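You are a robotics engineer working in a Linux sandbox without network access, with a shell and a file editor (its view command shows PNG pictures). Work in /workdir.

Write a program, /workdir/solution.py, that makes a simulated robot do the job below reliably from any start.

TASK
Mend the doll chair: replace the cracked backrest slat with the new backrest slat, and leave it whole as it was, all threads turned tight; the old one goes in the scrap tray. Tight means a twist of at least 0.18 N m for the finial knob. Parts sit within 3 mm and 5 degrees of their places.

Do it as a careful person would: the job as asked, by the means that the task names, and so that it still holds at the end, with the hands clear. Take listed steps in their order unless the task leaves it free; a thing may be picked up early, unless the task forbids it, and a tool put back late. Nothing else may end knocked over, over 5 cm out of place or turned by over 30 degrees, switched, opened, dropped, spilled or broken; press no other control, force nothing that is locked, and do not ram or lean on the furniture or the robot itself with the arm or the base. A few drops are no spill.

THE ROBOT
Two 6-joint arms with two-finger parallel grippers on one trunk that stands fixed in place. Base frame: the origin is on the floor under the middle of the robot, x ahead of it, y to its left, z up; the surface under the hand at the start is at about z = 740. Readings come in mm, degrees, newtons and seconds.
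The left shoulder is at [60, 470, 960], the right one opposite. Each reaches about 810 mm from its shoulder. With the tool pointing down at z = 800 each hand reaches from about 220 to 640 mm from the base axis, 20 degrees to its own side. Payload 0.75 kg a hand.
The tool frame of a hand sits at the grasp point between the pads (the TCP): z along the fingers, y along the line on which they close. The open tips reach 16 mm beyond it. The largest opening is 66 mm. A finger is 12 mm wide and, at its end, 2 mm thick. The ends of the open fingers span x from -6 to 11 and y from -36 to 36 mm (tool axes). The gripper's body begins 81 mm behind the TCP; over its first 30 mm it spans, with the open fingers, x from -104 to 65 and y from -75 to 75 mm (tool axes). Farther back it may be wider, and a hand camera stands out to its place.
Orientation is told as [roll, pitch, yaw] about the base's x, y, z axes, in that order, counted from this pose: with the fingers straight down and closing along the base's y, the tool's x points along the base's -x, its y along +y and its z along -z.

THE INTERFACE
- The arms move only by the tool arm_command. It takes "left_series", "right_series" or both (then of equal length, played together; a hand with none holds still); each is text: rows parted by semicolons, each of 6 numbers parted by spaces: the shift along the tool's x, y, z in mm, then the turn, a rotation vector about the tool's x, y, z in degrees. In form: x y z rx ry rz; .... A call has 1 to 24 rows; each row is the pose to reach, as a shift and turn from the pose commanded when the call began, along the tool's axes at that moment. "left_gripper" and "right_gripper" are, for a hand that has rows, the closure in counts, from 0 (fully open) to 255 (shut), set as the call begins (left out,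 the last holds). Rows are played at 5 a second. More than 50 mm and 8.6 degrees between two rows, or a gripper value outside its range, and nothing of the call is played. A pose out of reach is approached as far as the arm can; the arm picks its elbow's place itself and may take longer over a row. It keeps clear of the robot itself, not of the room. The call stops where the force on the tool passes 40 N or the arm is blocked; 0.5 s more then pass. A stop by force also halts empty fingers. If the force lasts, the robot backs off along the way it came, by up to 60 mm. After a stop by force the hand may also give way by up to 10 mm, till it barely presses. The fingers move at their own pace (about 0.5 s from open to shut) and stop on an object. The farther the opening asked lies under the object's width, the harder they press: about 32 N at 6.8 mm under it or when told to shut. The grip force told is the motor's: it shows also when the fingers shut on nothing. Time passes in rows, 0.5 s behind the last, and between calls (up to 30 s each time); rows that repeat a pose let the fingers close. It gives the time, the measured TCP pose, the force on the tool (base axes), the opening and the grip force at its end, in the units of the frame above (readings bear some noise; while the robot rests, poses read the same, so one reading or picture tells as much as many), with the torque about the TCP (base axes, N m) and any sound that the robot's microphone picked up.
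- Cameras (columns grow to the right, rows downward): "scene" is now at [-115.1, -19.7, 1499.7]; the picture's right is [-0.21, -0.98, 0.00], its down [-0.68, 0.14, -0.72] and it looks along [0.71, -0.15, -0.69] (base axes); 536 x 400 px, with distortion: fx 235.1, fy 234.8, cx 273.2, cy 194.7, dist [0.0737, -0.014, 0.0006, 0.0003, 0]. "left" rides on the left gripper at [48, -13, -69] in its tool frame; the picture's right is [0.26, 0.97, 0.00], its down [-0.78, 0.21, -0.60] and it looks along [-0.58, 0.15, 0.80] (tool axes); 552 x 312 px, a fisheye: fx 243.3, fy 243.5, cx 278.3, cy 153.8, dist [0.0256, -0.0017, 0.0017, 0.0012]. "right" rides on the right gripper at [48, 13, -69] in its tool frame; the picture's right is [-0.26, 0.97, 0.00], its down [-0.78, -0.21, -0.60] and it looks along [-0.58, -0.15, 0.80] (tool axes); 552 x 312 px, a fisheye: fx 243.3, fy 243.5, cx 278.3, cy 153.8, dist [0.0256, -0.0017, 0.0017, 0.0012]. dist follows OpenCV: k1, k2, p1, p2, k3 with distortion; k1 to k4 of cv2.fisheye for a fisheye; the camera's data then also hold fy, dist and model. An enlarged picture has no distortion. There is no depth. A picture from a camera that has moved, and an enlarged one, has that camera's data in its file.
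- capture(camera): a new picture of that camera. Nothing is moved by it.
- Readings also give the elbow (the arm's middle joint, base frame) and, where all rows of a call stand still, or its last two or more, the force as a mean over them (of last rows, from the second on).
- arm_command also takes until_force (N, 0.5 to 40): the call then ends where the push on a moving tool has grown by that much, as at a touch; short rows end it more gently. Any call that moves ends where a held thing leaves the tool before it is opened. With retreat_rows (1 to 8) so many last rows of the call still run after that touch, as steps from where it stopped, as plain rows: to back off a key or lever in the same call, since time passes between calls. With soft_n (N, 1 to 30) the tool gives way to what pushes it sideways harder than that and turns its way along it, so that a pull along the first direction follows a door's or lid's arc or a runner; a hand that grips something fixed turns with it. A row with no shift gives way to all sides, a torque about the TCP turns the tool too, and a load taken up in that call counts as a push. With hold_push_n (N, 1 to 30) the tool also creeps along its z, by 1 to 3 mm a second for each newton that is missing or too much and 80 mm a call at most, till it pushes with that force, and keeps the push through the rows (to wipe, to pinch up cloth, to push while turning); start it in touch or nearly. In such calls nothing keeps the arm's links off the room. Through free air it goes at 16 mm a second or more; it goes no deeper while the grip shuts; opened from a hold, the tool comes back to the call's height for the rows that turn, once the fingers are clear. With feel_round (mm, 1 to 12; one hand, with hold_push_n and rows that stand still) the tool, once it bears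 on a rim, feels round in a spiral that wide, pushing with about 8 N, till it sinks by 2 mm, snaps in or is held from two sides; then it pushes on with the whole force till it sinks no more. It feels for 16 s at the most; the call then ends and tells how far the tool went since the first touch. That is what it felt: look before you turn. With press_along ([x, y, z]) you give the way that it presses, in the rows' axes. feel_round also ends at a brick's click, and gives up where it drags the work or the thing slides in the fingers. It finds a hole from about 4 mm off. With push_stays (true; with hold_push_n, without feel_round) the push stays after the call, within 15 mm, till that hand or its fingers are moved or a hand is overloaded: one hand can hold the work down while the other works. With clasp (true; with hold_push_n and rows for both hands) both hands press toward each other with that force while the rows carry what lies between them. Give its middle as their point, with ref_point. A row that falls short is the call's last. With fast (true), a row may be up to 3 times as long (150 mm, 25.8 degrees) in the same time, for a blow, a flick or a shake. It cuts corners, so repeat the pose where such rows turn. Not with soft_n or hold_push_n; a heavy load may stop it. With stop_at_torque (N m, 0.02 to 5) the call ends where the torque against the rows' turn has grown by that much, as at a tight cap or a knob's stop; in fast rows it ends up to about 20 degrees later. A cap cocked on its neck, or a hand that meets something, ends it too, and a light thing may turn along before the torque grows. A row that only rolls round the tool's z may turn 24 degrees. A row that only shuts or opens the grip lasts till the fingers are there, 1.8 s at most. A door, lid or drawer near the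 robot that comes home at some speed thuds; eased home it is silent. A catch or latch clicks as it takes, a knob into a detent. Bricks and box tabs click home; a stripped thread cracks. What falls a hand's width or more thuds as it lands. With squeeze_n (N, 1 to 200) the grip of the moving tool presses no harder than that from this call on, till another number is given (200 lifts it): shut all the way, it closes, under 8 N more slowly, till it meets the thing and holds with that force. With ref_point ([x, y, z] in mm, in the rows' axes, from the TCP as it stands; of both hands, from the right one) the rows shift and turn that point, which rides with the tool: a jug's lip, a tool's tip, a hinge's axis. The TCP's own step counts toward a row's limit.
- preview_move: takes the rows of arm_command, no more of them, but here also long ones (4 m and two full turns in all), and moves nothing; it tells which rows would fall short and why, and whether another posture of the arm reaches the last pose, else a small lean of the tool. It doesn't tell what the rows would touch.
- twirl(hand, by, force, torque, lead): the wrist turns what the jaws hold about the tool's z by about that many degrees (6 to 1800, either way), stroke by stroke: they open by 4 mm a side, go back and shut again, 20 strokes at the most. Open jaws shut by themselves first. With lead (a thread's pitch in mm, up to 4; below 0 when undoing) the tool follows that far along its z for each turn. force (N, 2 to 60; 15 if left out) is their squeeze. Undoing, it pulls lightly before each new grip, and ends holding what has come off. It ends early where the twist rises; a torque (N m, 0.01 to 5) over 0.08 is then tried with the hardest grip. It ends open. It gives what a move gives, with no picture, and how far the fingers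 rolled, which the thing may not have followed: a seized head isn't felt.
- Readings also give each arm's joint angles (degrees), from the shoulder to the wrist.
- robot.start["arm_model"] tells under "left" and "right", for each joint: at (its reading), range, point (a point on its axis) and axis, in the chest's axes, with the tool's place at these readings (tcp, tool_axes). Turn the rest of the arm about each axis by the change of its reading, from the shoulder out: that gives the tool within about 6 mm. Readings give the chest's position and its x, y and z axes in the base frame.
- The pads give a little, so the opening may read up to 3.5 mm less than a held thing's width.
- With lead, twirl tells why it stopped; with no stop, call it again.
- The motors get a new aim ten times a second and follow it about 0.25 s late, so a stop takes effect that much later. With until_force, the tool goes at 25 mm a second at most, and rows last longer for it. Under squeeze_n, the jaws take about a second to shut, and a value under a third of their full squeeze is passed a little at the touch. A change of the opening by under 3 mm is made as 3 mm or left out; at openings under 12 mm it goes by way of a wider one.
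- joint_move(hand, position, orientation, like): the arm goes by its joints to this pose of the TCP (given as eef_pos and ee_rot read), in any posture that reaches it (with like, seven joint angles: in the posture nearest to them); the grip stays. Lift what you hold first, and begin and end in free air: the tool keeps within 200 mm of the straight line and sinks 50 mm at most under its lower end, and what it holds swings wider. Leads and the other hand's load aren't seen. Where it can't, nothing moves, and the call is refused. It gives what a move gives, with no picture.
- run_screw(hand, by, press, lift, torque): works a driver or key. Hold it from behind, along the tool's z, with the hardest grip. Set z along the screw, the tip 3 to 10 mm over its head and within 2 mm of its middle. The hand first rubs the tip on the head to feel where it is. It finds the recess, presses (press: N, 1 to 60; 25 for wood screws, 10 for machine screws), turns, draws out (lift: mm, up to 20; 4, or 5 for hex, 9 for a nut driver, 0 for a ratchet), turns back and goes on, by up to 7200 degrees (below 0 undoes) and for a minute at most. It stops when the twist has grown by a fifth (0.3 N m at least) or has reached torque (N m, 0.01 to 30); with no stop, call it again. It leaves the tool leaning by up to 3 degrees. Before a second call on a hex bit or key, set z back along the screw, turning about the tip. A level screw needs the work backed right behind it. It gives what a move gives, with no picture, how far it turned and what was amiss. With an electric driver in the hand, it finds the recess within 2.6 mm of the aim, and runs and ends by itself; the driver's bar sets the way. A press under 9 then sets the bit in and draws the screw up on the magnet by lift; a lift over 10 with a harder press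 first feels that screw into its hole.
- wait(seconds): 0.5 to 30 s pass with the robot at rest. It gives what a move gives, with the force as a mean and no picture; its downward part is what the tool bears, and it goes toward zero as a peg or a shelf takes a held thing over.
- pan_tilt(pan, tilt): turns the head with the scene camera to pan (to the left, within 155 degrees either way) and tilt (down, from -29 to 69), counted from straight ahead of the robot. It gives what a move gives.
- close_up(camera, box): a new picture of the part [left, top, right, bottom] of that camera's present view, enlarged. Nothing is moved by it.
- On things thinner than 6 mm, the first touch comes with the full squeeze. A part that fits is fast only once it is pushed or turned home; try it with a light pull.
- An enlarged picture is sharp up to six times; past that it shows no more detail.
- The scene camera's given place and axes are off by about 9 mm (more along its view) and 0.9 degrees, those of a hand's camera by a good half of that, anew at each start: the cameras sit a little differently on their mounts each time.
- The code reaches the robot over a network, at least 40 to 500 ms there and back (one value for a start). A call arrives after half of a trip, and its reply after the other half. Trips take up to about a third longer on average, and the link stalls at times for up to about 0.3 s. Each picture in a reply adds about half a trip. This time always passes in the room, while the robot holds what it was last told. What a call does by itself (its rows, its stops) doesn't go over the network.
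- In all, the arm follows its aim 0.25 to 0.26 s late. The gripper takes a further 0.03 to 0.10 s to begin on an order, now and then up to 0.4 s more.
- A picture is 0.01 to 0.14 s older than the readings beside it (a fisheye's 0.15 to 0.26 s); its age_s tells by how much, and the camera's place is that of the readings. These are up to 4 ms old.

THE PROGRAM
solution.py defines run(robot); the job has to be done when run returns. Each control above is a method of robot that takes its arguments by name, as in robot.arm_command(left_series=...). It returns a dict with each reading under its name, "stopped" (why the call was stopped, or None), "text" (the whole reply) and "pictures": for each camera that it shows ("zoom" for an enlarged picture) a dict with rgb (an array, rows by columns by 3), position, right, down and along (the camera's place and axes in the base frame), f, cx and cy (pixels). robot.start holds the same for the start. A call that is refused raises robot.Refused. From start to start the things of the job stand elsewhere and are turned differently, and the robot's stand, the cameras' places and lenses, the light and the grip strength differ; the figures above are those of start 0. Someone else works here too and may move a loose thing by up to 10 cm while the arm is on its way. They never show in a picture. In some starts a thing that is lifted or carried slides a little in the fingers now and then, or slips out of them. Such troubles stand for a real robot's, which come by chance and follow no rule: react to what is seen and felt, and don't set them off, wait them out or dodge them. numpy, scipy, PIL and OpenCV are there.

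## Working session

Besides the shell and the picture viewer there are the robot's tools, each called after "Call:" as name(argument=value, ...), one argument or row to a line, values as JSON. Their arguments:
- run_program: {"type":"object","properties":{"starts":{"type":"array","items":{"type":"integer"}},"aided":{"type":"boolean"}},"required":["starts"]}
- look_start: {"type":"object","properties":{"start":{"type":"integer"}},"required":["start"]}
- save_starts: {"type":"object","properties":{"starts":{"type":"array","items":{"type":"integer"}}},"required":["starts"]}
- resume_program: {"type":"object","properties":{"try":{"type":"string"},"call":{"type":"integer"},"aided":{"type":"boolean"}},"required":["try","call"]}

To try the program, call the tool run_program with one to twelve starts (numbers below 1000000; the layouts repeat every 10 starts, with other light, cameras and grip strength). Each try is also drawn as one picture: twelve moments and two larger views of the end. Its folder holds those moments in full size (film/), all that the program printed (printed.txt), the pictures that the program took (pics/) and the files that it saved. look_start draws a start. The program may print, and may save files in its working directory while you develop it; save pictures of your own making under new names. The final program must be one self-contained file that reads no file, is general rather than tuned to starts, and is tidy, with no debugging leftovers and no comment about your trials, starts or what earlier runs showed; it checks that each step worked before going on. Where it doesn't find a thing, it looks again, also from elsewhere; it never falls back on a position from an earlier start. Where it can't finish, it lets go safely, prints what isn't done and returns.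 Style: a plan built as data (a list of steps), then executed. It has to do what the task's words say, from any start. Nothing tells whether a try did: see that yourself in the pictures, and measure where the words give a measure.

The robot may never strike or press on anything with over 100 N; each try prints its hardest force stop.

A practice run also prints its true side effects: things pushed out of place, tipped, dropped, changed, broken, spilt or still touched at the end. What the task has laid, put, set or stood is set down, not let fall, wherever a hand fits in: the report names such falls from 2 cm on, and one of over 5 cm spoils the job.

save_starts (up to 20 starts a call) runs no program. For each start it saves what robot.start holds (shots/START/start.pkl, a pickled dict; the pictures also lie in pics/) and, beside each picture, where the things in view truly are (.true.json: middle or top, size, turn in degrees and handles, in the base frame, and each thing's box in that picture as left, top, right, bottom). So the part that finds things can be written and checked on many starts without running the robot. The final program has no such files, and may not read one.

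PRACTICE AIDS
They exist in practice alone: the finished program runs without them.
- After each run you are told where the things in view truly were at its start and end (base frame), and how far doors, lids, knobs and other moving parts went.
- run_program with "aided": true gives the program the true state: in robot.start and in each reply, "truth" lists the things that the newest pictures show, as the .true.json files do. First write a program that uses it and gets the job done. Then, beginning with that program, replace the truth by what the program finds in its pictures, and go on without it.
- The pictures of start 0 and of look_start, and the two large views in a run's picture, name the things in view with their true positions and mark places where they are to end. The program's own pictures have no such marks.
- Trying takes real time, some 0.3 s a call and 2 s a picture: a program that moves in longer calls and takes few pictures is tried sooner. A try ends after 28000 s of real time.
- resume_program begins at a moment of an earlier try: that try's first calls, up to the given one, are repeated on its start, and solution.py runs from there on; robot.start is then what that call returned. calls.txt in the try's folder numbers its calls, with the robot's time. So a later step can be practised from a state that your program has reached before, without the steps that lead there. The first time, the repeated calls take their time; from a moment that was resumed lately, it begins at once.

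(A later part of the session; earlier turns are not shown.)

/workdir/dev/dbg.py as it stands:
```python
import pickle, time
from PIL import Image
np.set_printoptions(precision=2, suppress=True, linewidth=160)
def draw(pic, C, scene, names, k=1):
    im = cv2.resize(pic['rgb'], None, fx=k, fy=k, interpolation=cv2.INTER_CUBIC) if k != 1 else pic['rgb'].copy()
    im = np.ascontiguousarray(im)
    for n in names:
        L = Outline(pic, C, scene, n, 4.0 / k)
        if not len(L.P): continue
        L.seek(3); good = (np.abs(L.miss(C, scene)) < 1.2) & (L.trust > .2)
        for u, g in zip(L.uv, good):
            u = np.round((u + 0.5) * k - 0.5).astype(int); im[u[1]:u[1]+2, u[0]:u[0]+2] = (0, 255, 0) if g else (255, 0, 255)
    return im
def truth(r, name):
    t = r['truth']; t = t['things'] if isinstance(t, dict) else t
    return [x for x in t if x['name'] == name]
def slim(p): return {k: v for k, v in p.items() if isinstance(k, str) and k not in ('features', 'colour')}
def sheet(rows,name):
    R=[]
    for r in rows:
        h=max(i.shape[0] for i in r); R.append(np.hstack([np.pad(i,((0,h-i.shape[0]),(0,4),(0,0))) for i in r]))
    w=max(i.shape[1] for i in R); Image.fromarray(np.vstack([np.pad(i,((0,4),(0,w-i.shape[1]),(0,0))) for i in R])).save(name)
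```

```bash
cd /workdir; ls; wc -l src/*; cat mk.sh build.sh; cat dev/sub.py
```

```text
build.sh
dev
mk.sh
pics
runs
sheet.py
shots
solution.py
src
src_bak_ctx10
src_bak_ctx4
src_bak_ctx5
src_bak_ctx6
src_bak_ctx7
src_bak_ctx9
start0
  107 src/10_geom.py
  145 src/20_models.py
  289 src/30_vision.py
  217 src/40_arm.py
  312 src/50_bench.py
  793 src/60_job.py
   56 src/70_plan.py
 1919 total
#!/bin/bash
# [DROPS='[(step,frac,tilt,low)]'] mk.sh STOP [RESUME_RUN STEP] : builds the development version
cd /workdir; R=None; [ -n "$2" ] && R="('$2',$3)"
(cat src/*.py dev/dbg.py; echo "STOP=${1:-0}; RESUME=$R; KEEP=${KEEP:-1}; DROPS=${DROPS:-[]}"; cat dev/watch.py) > solution.py; python3 -c "import solution"
#!/bin/bash
# build.sh [extra files] : concatenates the sources into solution.py
cd /workdir; cat src/*.py "$@" > solution.py
def sub(f,*pairs):
    f='/workdir/'+f; s=open(f).read()
    for a,b in pairs:
        assert s.count(a)==1,(a,s.count(a)); s=s.replace(a,b)
    open(f,'w').write(s)
def cut(f,a,b,new):
    f='/workdir/'+f; s=open(f).read(); assert s.count(a)==1,(a,s.count(a)); i=s.index(a); j=s.index(b,i+1) if b else len(s)
    open(f,'w').write(s[:i]+new+s[j:])
```

```bash
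cd /workdir; cat src/10_geom.py src/20_models.py src/30_vision.py
```

```text
"""Mends the doll chair: the cracked backrest slat is exchanged for the new one and goes into the scrap tray.

Things are found and measured by fitting their shapes to the edges in the pictures. The right hand carries and
turns the parts. The left hand lends its camera, and holds the chair down while a knob is turned.
"""
from itertools import product

import cv2
import numpy as np
from scipy.optimize import least_squares
from scipy.spatial import ConvexHull
from scipy.spatial.transform import Rotation

TABLE = 740.0
DOWN = np.diag([-1.0, 1.0, -1.0])  # tool axes with the fingers straight down, at yaw 0
EYE = np.eye(4)


# ---------------------------------------------------------------- poses (mm, degrees)

def pose(R=None, p=(0, 0, 0)):
    T = np.eye(4)
    if R is not None:
        T[:3, :3] = R
    T[:3, 3] = p
    return T


def rot(v):
    return cv2.Rodrigues(np.radians(np.asarray(v, float)))[0]


def rotvec(R):
    return Rotation.from_matrix(R).as_rotvec(degrees=True)


def rz(angle):
    return rot((0, 0, angle))


def shift(x=0.0, y=0.0, z=0.0):
    return pose(p=(x, y, z))


def se3(v):
    return pose(rot(v[3:6]), v[:3])


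def six(T):
    return np.r_[T[:3, 3], rotvec(T[:3, :3])]


def inv(T):
    return pose(T[:3, :3].T, -T[:3, :3].T @ T[:3, 3])


def xf(T, points):
    return np.asarray(points, float) @ T[:3, :3].T + T[:3, 3]


def unit(v):
    return v / (np.linalg.norm(v, axis=-1, keepdims=True) + 1e-12)


def wrap(angle):
    return (angle + 180.0) % 360.0 - 180.0


def yaw_of(T):
    return float(np.degrees(np.arctan2(T[1, 0], T[0, 0])))


def is_level(tool):
    """Tells if the fingers point sideways rather than down."""
    return tool[2, 2] > -0.6


def fingers_down(tool):
    """The tool's pose after the shortest turn that makes the fingers point straight down."""
    angle = np.degrees(np.arccos(np.clip(-tool[2, 2], -1, 1)))
    return pose(rot(angle * unit(np.cross(tool[:3, 2], (0, 0, -1)))) @ tool[:3, :3], tool[:3, 3])


def flat(x, y, yaw, z=TABLE):
    return pose(rz(yaw), (x, y, z))


def is_askew(T):
    return T[2, 2] < np.cos(np.radians(5))


def upright(T):
    """T without the slight lean that measuring gives it."""
    return T if is_askew(T) else flat(T[0, 3], T[1, 3], yaw_of(T), T[2, 3])


def between(A, B, u):
    turn = rotvec(B[:3, :3] @ A[:3, :3].T)
    return pose(rot(turn * u) @ A[:3, :3], A[:3, 3] + u * (B[:3, 3] - A[:3, 3]))


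def gap(A, B):
    """Distance and angle between two poses."""
    d = six(inv(A) @ B)
    return np.linalg.norm(d[:3]), np.linalg.norm(d[3:])


# ---------------------------------------------------------------- shapes of the things

BOARD, WALL, BLUE, OAK, PALE, DARK, RED, STEEL = range(8)  # kinds of surface


class Solid:
    """A convex piece: its face planes, and its edges with the normals of the faces that meet there."""

    def __init__(self, points, kind, bevel=0.0, track=True):
        self.points = np.asarray(points, float)
        self.kind, self.bevel, self.track = kind, bevel, track
        hull = ConvexHull(self.points)
        eq = hull.equations
        self.planes = eq[np.unique(np.round(eq, 4) + 0.0, axis=0, return_index=True)[1]]
        edges = []
        for i, triangle in enumerate(hull.simplices):
            for k, j in enumerate(hull.neighbors[i]):
                if j > i and eq[i, :3] @ eq[j, :3] < 0.9999:
                    a, b = np.delete(triangle, k)
                    edges.append([self.points[a], self.points[b], eq[i, :3], eq[j, :3]])
        self.edges = np.array(edges)


def box(xs, ys, zs, kind, bevel=0.0, track=True):
    return Solid([(x, y, z) for x in xs for y in ys for z in zs], kind, bevel, track)


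def prism(xz, ys, kind):
    return Solid([(x, y, z) for x, z in xz for y in ys], kind)


def lathe(profile, sides, kind):
    angles = (np.arange(sides) + 0.5) * 2 * np.pi / sides
    return Solid([(r * np.cos(a), r * np.sin(a), z) for r, z in profile for a in angles], kind)


class Shape:
    """A thing made of convex pieces, standing on z = 0. It looks the same after a turn by `period`.
    It is held with the tool at `grip`, or up to `span` from there along it, and the fingers read about `width`."""

    def __init__(self, solids, period=360, grip=(0, 0, 0), width=0.0, span=0.0):
        self.solids, self.period, self.width, self.span = solids, period, width, span
        self.grip = pose(rz(180) @ DOWN, grip)
        self.blocks = np.array([(solid.points.min(0), solid.points.max(0)) for solid in solids])
        low, high = self.blocks[:, 0].min(0), self.blocks[:, 1].max(0)
        self.corners = np.array(list(product(*zip(low, high))))
        self.middle, self.size = (low + high) / 2, high - low
        self.skin = np.vstack([np.linspace(a, b, 2 + int(np.linalg.norm(b - a) / 14))
                               for solid in solids for a, b in solid.edges[:, :2]])
        self.whole, self.frame, self.tip, self.stances = self, EYE, 0, [self]

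    def may_fall_over(self, tip, yaw, period, grip, width, span=0.0):
        """Adds the stance of the thing when it is tipped by so many degrees: a shape of its own, in which the
        standing one is at `frame`."""
        frame = pose(rz(yaw) @ rot((tip, 0, 0))) @ shift(z=-self.middle[2])
        frame[2, 3] -= min(xf(frame, solid.points)[:, 2].min() for solid in self.solids)
        solids = [Solid(xf(frame, solid.points), solid.kind, solid.bevel) for solid in self.solids]
        fallen = Shape(solids, period, grip, width, span)
        fallen.whole, fallen.frame, fallen.tip, fallen.stances = self, frame, tip, self.stances
        self.stances.append(fallen)
        return self


def clearance(points, obstacles):
    """From the nearest of the points to the boxes round the pieces of the obstacles, each a shape and a pose."""
    least = np.inf
    for shape, T in obstacles:
        local = xf(inv(T), points)[:, None]
        beyond = np.maximum(np.maximum(shape.blocks[:, 0] - local, local - shape.blocks[:, 1]), 0)
        least = min(least, np.sqrt((beyond ** 2).sum(2).min()))
    return least


def chair_shape():
    """The origin lies under the middle of the backrest, x runs along it, and the seat points to -y."""
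    solids = [box((-92, 92), (-142, -14.5), (92, 106), OAK, 2.7),
              box((-61, 61), (-14.5, 14), (92, 106), OAK, track=False),
              box((-64, 64), (-129, -119), (38, 52), BLUE, track=False),
              box((-61, 61), (-5, 5), (38, 52), BLUE, track=False)]
    for s in (-1, 1):
        solids += [box((s * 61, s * 89), (-14, 14), (0, 221), BLUE, 0.3),
                   box((s * 64, s * 86), (-135, -113), (0, 92), BLUE, 0.3),
                   box((s * 70, s * 80), (-113, -14), (38, 52), BLUE, track=False),
                   box((s * 72, s * 78), (-3, 3), (221, 249), STEEL, track=False)]
    return Shape(solids, 360, (-4, 0, 241), 27.0)


def rail_shape():
    ridge = [(48 * np.cos(a), 20 + 11.5 * np.sin(a)) for a in np.linspace(0, np.pi, 11)]
    solids = [box((-94, 94), (-14, 14), (0, 20), BLUE, 0.3), prism(ridge, (-7, 7), BLUE)]
    rail = Shape(solids, 180, (-4, 0, 22), 27.0, 66).may_fall_over(90, 0, 360, (-4, 0, 21), 30.5, 34)
    rail.may_fall_over(148, 0, 360, (-4, 0, 28), 27.0)  # let go like this, it topples onto its side
    return rail.may_fall_over(180, 0, 180, (-4, 0, 36), 27.0)


def slat_shape():
    flare = ((34, 16), (56, 23), (66, 23), (68, 21))
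    ends = [prism([(s * x, 23 + t * z) for x, z in flare for t in (-1, 1)], (-6, 6), PALE) for s in (-1, 1)]
    solids = [box((-34, 34), (-6, 6), (7, 39), PALE)] + ends
    return Shape(solids, 180, (-4, 0, 44), 10.6, 50).may_fall_over(90, 0, 180, (-4, 0, 14), 31.0, 38)


def knob_shape():
    head = lathe([(10, 11), (14, 14), (14, 26.3), (9.5, 31.6), (1, 34)], 8, OAK)
    solids = [head, lathe([(11, 0), (11, 3), (10.5, 7), (9.6, 11)], 16, OAK)]
    knob = Shape(solids, 45, (0, 0, 27), 25.0)
    for tip, grip in ((90, (-1, 0, 21)), (128, (-2, 0, 22)), (160, (-3, 0, 22))):  # on a flat, or a facet of its dome
        knob.may_fall_over(tip, 90, 360, grip, 25.0)
    return knob


def tray_shape():
    def ring(inset, z):
        x, y = 100 - inset, 55 - inset
        half = [(x - 7, -y), (x, 7 - y), (x, y - 7), (x - 7, y)]
        return [(s * a, s * b, z) for s in (1, -1) for a, b in half]

    rings = np.array([ring(0, 30), ring(3, 30), ring(2, 2), ring(5, 2)])
    walls = [Solid(np.vstack([rings[:, k - 1], rings[:, k]]), RED) for k in range(8)]
    return Shape([Solid(ring(4, 0) + ring(4, 4), RED, track=False)] + walls, 180)


def finger(side, opening, length, track):
    """The end of a finger, in the tool's frame, back to `length` mm from its tip."""
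    u = length / 20.0
    sections = [((-0.93, 9.1), (-0.09, 1.49), 16.93),
                ((-0.93 - 7.42 * u, 9.1 + 3.32 * u), (-0.09 + 2.0 * u, 1.49 + 10.27 * u), 16.93 - length)]
    return Solid([(x, side * (opening / 2 + y), z) for xs, ys, z in sections for x in xs for y in ys], DARK, 0.0, track)


def hand_shape(opening):
    blocks = [((-28, 28), (-76, 76), (-113, -80)), ((-106, -25), (-26, 26), (-145, -80)),
              ((-28, 28), (-32, 32), (-235, -110)), ((25, 68), (-28, 28), (-110, -80))]
    blocks += [((-20, 20), (s * opening / 2, s * (opening / 2 + 34)), (-80, -30)) for s in (-1, 1)]
    fingers = [finger(side, opening, 60.0, False) for side in (-1, 1)]
    return Shape([box(*block, DARK, track=False) for block in blocks] + fingers)


CHAIR, RAIL, SLAT, KNOB, TRAY = chair_shape(), rail_shape(), slat_shape(), knob_shape(), tray_shape()
HAND = hand_shape(44)
LOWER_SLOT, UPPER_SLOT, POST_TOP, RAIL_TOP, STUD_TIP = 128.0, 174.0, 221.0, 241.0, 249.0  # heights on the chair
STUD_X, THREAD, PITCH = 75.0, 6.0, 1.0
TRAY_FLOOR = 4.0


# ---------------------------------------------------------------- cameras

def given_pose(pic):
    axes = np.array([pic["right"], pic["down"], pic["along"]]).T
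    return pose(Rotation.from_matrix(axes).as_matrix(), pic["position"])


def project(pic, X):
    """Pixels of points given in the camera's frame."""
    X = np.asarray(X, float).reshape(-1, 3)
    x, y = (X[:, :2] / np.maximum(X[:, 2:], 1e-3)).T
    k = pic.get("dist")
    if pic.get("model") == "fisheye":
        r = np.hypot(X[:, 0], X[:, 1]) + 1e-9
        t = np.arctan2(r, X[:, 2])
        bent = t * np.polyval([k[3], k[2], k[1], k[0], 1], t * t)
        x, y = X[:, 0] * bent / r, X[:, 1] * bent / r
    elif pic.get("model") == "radial":
        r2 = np.minimum(x * x + y * y, 3.0)
        g = np.polyval([k[4], k[1], k[0], 1], r2)
        x, y = (x * g + 2 * k[2] * x * y + k[3] * (r2 + 2 * x * x),
                y * g + 2 * k[3] * x * y + k[2] * (r2 + 2 * y * y))
    return np.c_[pic["f"] * x + pic["cx"], pic.get("fy", pic["f"]) * y + pic["cy"]]


def rays(pic, uv):
    """Directions, in the camera's frame, of pixels of a picture without fisheye."""
    uv = np.asarray(uv, float).reshape(-1, 2)
    d = np.c_[(uv - [pic["cx"], pic["cy"]]) / pic["f"], np.ones(len(uv))]
    for _ in range(12):
        d[:, :2] += 0.8 * (uv - project(pic, d)) / pic["f"]
    return unit(d)


def features(pic):
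    """Blueness, brightness and redness of each pixel, as logarithms, so that steps do not depend on the light."""
    if "features" not in pic:
        pic["colour"] = pic["rgb"].astype(np.float32)
        log = np.log(cv2.GaussianBlur(pic["colour"], (0, 0), 0.8) + 12)
        pic["features"] = np.dstack([log[..., 2] - log[..., 0], log.mean(2), log[..., 0] - log[..., 1]])
    return pic["features"]


def sample(image, uv):
    uv = uv.astype(np.float32)
    return cv2.remap(image, uv[..., 0], uv[..., 1], cv2.INTER_LINEAR, borderMode=cv2.BORDER_REPLICATE)


# ---------------------------------------------------------------- fitting shapes to pictures
# A scene is a dict: name -> (solids, pose). A view is (picture, camera pose, scene, names to follow).

FINEST = 0.3  # the shapes are true to about so many mm


def cast(scene, origin, dirs):
    """Distance to, kind of and name of the first thing that each ray meets."""
    best = np.full(len(dirs), np.inf)
    kind = np.where(dirs[:, 2] < -0.35, BOARD, WALL)
    who = np.full(len(dirs), "", object)
    for name, (solids, T) in scene.items():
        o, d = xf(inv(T), origin), dirs @ T[:3, :3]
        for solid in solids:
            slope = d @ solid.planes[:, :3].T
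            slope[slope == 0] = 1e-12
            t = -(solid.planes[:, :3] @ o + solid.planes[:, 3]) / slope
            near = np.where(slope < 0, t, -np.inf).max(1)
            far = np.where(slope > 0, t, np.inf).min(1)
            hit = (near < far) & (near > 0) & (near < best)
            best[hit], kind[hit], who[hit] = near[hit], solid.kind, name
    return best, kind, who


def in_view(pic, C, scene, points):
    """Which of the points lie within the picture and behind nothing of the scene."""
    seen = xf(inv(C), points)
    uv = project(pic, seen)
    shown = (seen[:, 2] > 20) & (uv > 0).all(1) & (uv < pic["rgb"].shape[1::-1]).all(1)
    return shown & (cast(scene, C[:3, 3], unit(points - C[:3, 3]))[0] > np.linalg.norm(seen, axis=1) + 3)


def contrast(inside, outside):
    """Weights on the features whose sum rises from the outside of an edge to its inside."""
    w = np.zeros((len(inside), 3))
    wood = (inside == OAK) | (inside == PALE)
    w[inside == BLUE] = (1.0, 0.0, -0.5)
    w[inside == OAK] = (-0.9, 0.35, 0.0)
    w[inside == PALE] = (-0.3, 0.7, 0.0)
    w[wood & (outside == BLUE)] = (-1.0, 0.3, 0.0)
    w[wood & (outside == RED)] = (0.0, 0.3, -1.0)
    w[(inside == PALE) & ((outside == OAK) | (outside == WALL))] = (1.0, 0.0, -1.0)
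    w[(inside == OAK) & ((outside == PALE) | (outside == WALL))] = (-1.0, 0.0, 1.0)
    w[inside == RED] = (0.0, 0.0, 1.0)
    w[inside == DARK] = (0.0, -0.7, 0.0)
    return w


class Outline:
    """The points of a thing's outline that a camera should see, and the edges found for them."""

    def __init__(self, pic, C, scene, name, spacing=5.0):
        solids, T = scene[name]
        self.pic, self.name = pic, name
        eye = xf(inv(T), C[:3, 3])
        far = np.linalg.norm(eye - np.mean([solid.points.mean(0) for solid in solids], axis=0))
        self.grain = max(1.0, FINEST * pic["f"] / far)  # pixels that count as one
        rows = np.vstack([self.along(solid, eye, spacing * self.grain / pic["f"]) for solid in solids if solid.track])
        P, along, out, kind = rows[:, :3], rows[:, 3:6], rows[:, 6:9], rows[:, 9].astype(int)
        reach = np.linalg.norm(P - eye, axis=1)
        pixel = reach[:, None] / pic["f"]
        _, inside, who = cast(scene, C[:3, 3], unit(xf(T, P - (0.3 + pixel) * out) - C[:3, 3]))
        depth, outside, _ = cast(scene, C[:3, 3], unit(xf(T, P + (1.2 + pixel) * out) - C[:3, 3]))
        seen = inv(C) @ T
        uv = project(pic, xf(seen, P))
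        ok = (who == name) & (inside == kind) & (outside != kind) & (depth > reach - 4)
        ok &= (xf(seen, P)[:, 2] > 20) & (uv > 4).all(1) & (uv < np.array(pic["rgb"].shape[1::-1]) - 5).all(1)
        self.P, self.uv, self.weights = P[ok], uv[ok], contrast(kind[ok], outside[ok])
        self.woody = np.isin(kind[ok], (OAK, PALE)) & np.isin(outside[ok], (OAK, PALE, WALL))  # either may be brighter
        self.t = unit(project(pic, xf(seen, self.P + 0.5 * along[ok])) - self.uv)
        self.n = self.t[:, ::-1] * [1, -1]
        self.n *= np.sign(((project(pic, xf(seen, self.P + 0.5 * out[ok])) - self.uv) * self.n).sum(1))[:, None]

    @staticmethod
    def along(solid, eye, spacing):
        """Rows of point, direction, outward normal and kind along the silhouette of one solid."""
        a, b, n1, n2 = solid.edges.transpose(1, 0, 2)
        sil = (((eye - a) * n1).sum(1) > 0) != (((eye - a) * n2).sum(1) > 0)
        a, b, n1, n2 = a[sil], b[sil], n1[sil], n2[sil]
        length, t, view = np.linalg.norm(b - a, axis=1), unit(b - a), (a + b) / 2 - eye
        across = np.cross(t, view)
        out = unit(across) * np.sign((across * (n1 + n2)).sum(1))[:, None]
        trim = np.minimum(1.5 * solid.bevel, 0.25 * length)
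        span = length - 2 * trim
        count = (span * np.linalg.norm(across, axis=1) / (view * view).sum(1) / spacing + 0.5).astype(int)
        e = np.repeat(np.arange(len(a)), count)
        u = (np.arange(len(e)) - np.repeat(np.cumsum(count) - count, count) + 0.5) / count[e]
        first = a + solid.bevel * (out - (n1 + n2) / (1 + (n1 * n2).sum(1))[:, None])
        return np.c_[first[e] + (trim[e] + u * span[e])[:, None] * t[e], t[e], out[e], np.full(len(e), solid.kind)]

    def seek(self, reach):
        """Finds each point's edge within `reach` pixels along its normal, to a fraction of a pixel."""
        R = int(np.ceil(reach * self.grain))
        s = np.arange(-R - 5, R + 5.1)
        grid = self.uv[:, None] + s[None, :, None] * self.n[:, None]
        feat = sum(sample(features(self.pic), grid + k * self.t[:, None]) for k in (-1.5, 0, 1.5)) / 3
        colour = sum(sample(self.pic["colour"], grid + k * self.t[:, None]) for k in (-1.5, -0.5, 0.5, 1.5)) / 4
        level = (feat * self.weights[:, None]).sum(2)
        step = level[:, 4:-6] - level[:, 6:-4]
        shade = 0.6 * np.abs(feat[:, 4:-6, 1] - feat[:, 6:-4, 1])
        step = np.where(self.woody[:, None], np.maximum(step, 0) + shade, step)
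        wide = np.pad(step, ((0, 0), (1, 1)), constant_values=np.inf)
        step = step * ((step >= wide[:, :-2]) & (step >= wide[:, 2:]))
        k = np.argmax(np.minimum(step, 0.3) * (1 - 0.6 * np.abs(s[5:-5]) / R), 1)
        i = np.arange(len(k))
        window = colour[i[:, None], k[:, None] + np.arange(1, 10)]
        change = window[:, 1:3].mean(1) - window[:, 6:8].mean(1)
        slope = np.maximum(((window[:, :-1] - window[:, 1:]) * change[:, None]).sum(2), 0) + 1e-6
        x, at = np.arange(8) - 3.5, np.zeros(len(k))
        for _ in range(3):
            mass = slope ** 2 * np.exp(-0.5 * ((x - at[:, None]) / 1.5) ** 2)
            at = (mass * x).sum(1) / mass.sum(1)
        self.found = self.uv + (s[k + 5] + at)[:, None] * self.n
        self.trust = np.clip((step[i, k] - 0.03) / 0.12, 0, 1) * (np.abs(at) < 2.5)

    def miss(self, C, scene):
        seen = project(self.pic, xf(inv(C) @ scene[self.name][1], self.P))
        return ((seen - self.found) * self.n).sum(1) / self.grain


class Fit:
    """Finds the parameters x, about 0 within sigma, for which views(x) agree with the pictures' edges."""

    def __init__(self, views, sigma, reaches=(8, 5, 3, 3), x=None, spacing=5.0):
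        sigma = np.asarray(sigma, float)
        self.x = np.zeros(len(sigma)) if x is None else np.array(x, float)
        self.information = np.diag(sigma ** -2)
        self.tally = {}
        for reach in reaches:
            lines = [(i, Outline(pic, C, scene, name, spacing))
                     for i, (pic, C, scene, names) in enumerate(views(self.x)) for name in names]
            lines = [(i, line) for i, line in lines if len(line.P)]
            if not lines:
                return
            for _, line in lines:
                line.seek(reach)

            def misses(x):
                now = views(x)
                return np.concatenate([line.miss(*now[i][1:3]) for i, line in lines])

            trust = np.concatenate([line.trust for _, line in lines])
            r = misses(self.x)
            J = np.array([(misses(self.x + d) - r) / 0.01 for d in 0.01 * np.eye(len(sigma))]).T
            step = np.zeros(len(sigma))
            for scale in np.maximum(reach / np.array([1.5, 2, 3, 4, 5]), 0.6):
                w = trust / (1 + ((r + J @ step) / scale) ** 2) ** 2 / scale ** 2
                self.information = J.T @ (w[:, None] * J) + np.diag(sigma ** -2)
                step = -np.linalg.solve(self.information, J.T @ (w * r) + self.x / sigma ** 2)
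            self.x = self.x + step
        now = views(self.x)
        for i, line in lines:
            good = (np.abs(line.miss(*now[i][1:3])) < 1.2) & (line.trust > 0.2)
            self.tally[i, line.name] = np.array([good.sum(), len(good)])

    def agreement(self, name=None):
        """The share of outline points that lie on an edge; 0 where too few of them are in view."""
        good, total = sum((t for (_, n), t in self.tally.items() if name in (None, n)), np.zeros(2))
        return good / total if total >= 12 else 0.0


def slide(pic, C, scene, names, span, rolls=(0,), cells=10):
    """Slides and rolls an outline over the picture, up to span pixels. Returns score, points before and after."""
    lines = [Outline(pic, C, scene, name, 7.0) for name in names]
    uv, n, weights = (np.vstack([getattr(line, a) for line in lines]) for a in ("uv", "n", "weights"))
    best = (-1.0, uv, uv)
    if len(uv) < 8:
        return best
    cell = span / cells
    blur = max(1, round(cell))
    if ("blurred", blur) not in pic:
        pic["blurred", blur] = cv2.GaussianBlur(features(pic), (0, 0), blur * 0.5)
    feat = pic["blurred", blur]
    share = np.exp(4 * (n @ n.T - 1)).sum(1) ** -0.5  # short ends count nearly as much as long sides
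    shifts = np.array(list(product(np.arange(-cells, cells + 1) * cell, repeat=2)))[:, None]
    for roll in rolls:
        R = rz(roll)[:2, :2]
        u, m = (uv - uv.mean(0)) @ R.T + uv.mean(0), n @ R.T * max(1.5, cell)
        rise = sample(feat, u - m + shifts) - sample(feat, u + m + shifts)
        score = np.clip(np.einsum("spk,pk->sp", rise, weights), -0.1, 0.3) @ share / share.sum()
        if score.max() > best[0]:
            best = (score.max(), uv, u + shifts[np.argmax(score)])
    return best


def guesses(pic, C, others, shape, near, radius, turns):
    """Poses within a radius of `near`, and turned from it by one of `turns`, at which the picture may show the
    shape. Only places of its colour are tried. The likeliest come first."""
    first = shape.solids[0]
    low, high = shape.blocks[0]
    mark = np.r_[(low + high)[:2] / 2, high[2]]
    centre, tile = xf(near, mark), np.clip(0.6 * shape.size.max(), 40, 100)
    count = int(radius / tile + 0.99)
    tiles = centre + np.array([(a, b, 0) for a, b in product(range(-count, count + 1), repeat=2)]) * tile
    inner = np.array([(a, b, 0) for a, b in product(np.linspace(-0.5, 0.5, 9), repeat=2)]) * tile
    spots = (tiles[:, None] + inner).reshape(-1, 3)
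    shown = in_view(pic, C, others, spots)
    if not shown.any():
        return []
    level = sample(features(pic), project(pic, xf(inv(C), spots)).reshape(len(tiles), -1, 2)).reshape(-1, 3)
    level = level @ contrast(np.array([first.kind]), np.array([BOARD]))[0]
    likely = (shown & (level > np.percentile(level[shown], 25) + 0.22)).reshape(len(tiles), -1).any(1)
    likely &= np.linalg.norm(tiles - centre, axis=1) < radius + tile / 2
    found = []
    for place in tiles[likely]:
        span = 0.55 * tile * pic["f"] / xf(inv(C), place)[2]
        tries = []
        for turn in turns:
            R = rz(turn) @ near[:3, :3]
            score, before, after = slide(pic, C, {"it": (shape.solids, pose(R, place - R @ mark))}, ["it"], span)
            if score > 0:
                pixel = project(pic, xf(inv(C), place)) + (after - before).mean(0)
                ray = C[:3, :3] @ rays(pic, pixel)[0]
                tries.append((score, pose(R, C[:3, 3] + ray * (place[2] - C[2, 3]) / ray[2] - R @ mark)))
        found += sorted(tries, key=lambda t: -t[0])[:2]
    return [T for _, T in sorted(found, key=lambda t: -t[0])[:8]]


def orbit(C, v, about):
    """The camera at C, shifted by v[:3] and turned by v[3:6] about a point."""
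    return shift(*about) @ se3(v) @ shift(*-np.asarray(about)) @ C


def place_camera(pic, C, scene, names, about, doubt):
    """The camera pose at which the named things look as they do; C may be off by `doubt` degrees."""
    starts = [C]
    if doubt > 1:
        span, rolls = np.radians(doubt) * pic["f"], np.linspace(-0.7, 0.7, 5) * doubt
        _, before, after = slide(pic, C, scene, names, span, rolls, 12)
        if len(before) >= 8:
            starts = [C @ pose(Rotation.align_vectors(rays(pic, before), rays(pic, after))[0].as_matrix())]
    best = None
    for reaches in ((12, 8, 5, 3, 3), (22, 16, 12, 8, 5, 3, 3), (6, 5, 4, 3, 3)):
        fit = Fit(lambda x: [(pic, orbit(starts[0], x, about), scene, names)], [25] * 3 + [6] * 3, reaches)
        if best is None or fit.agreement() > best.agreement():
            best = fit
        if best.agreement() > 0.8:
            break
    return orbit(starts[0], best.x, about), best
```

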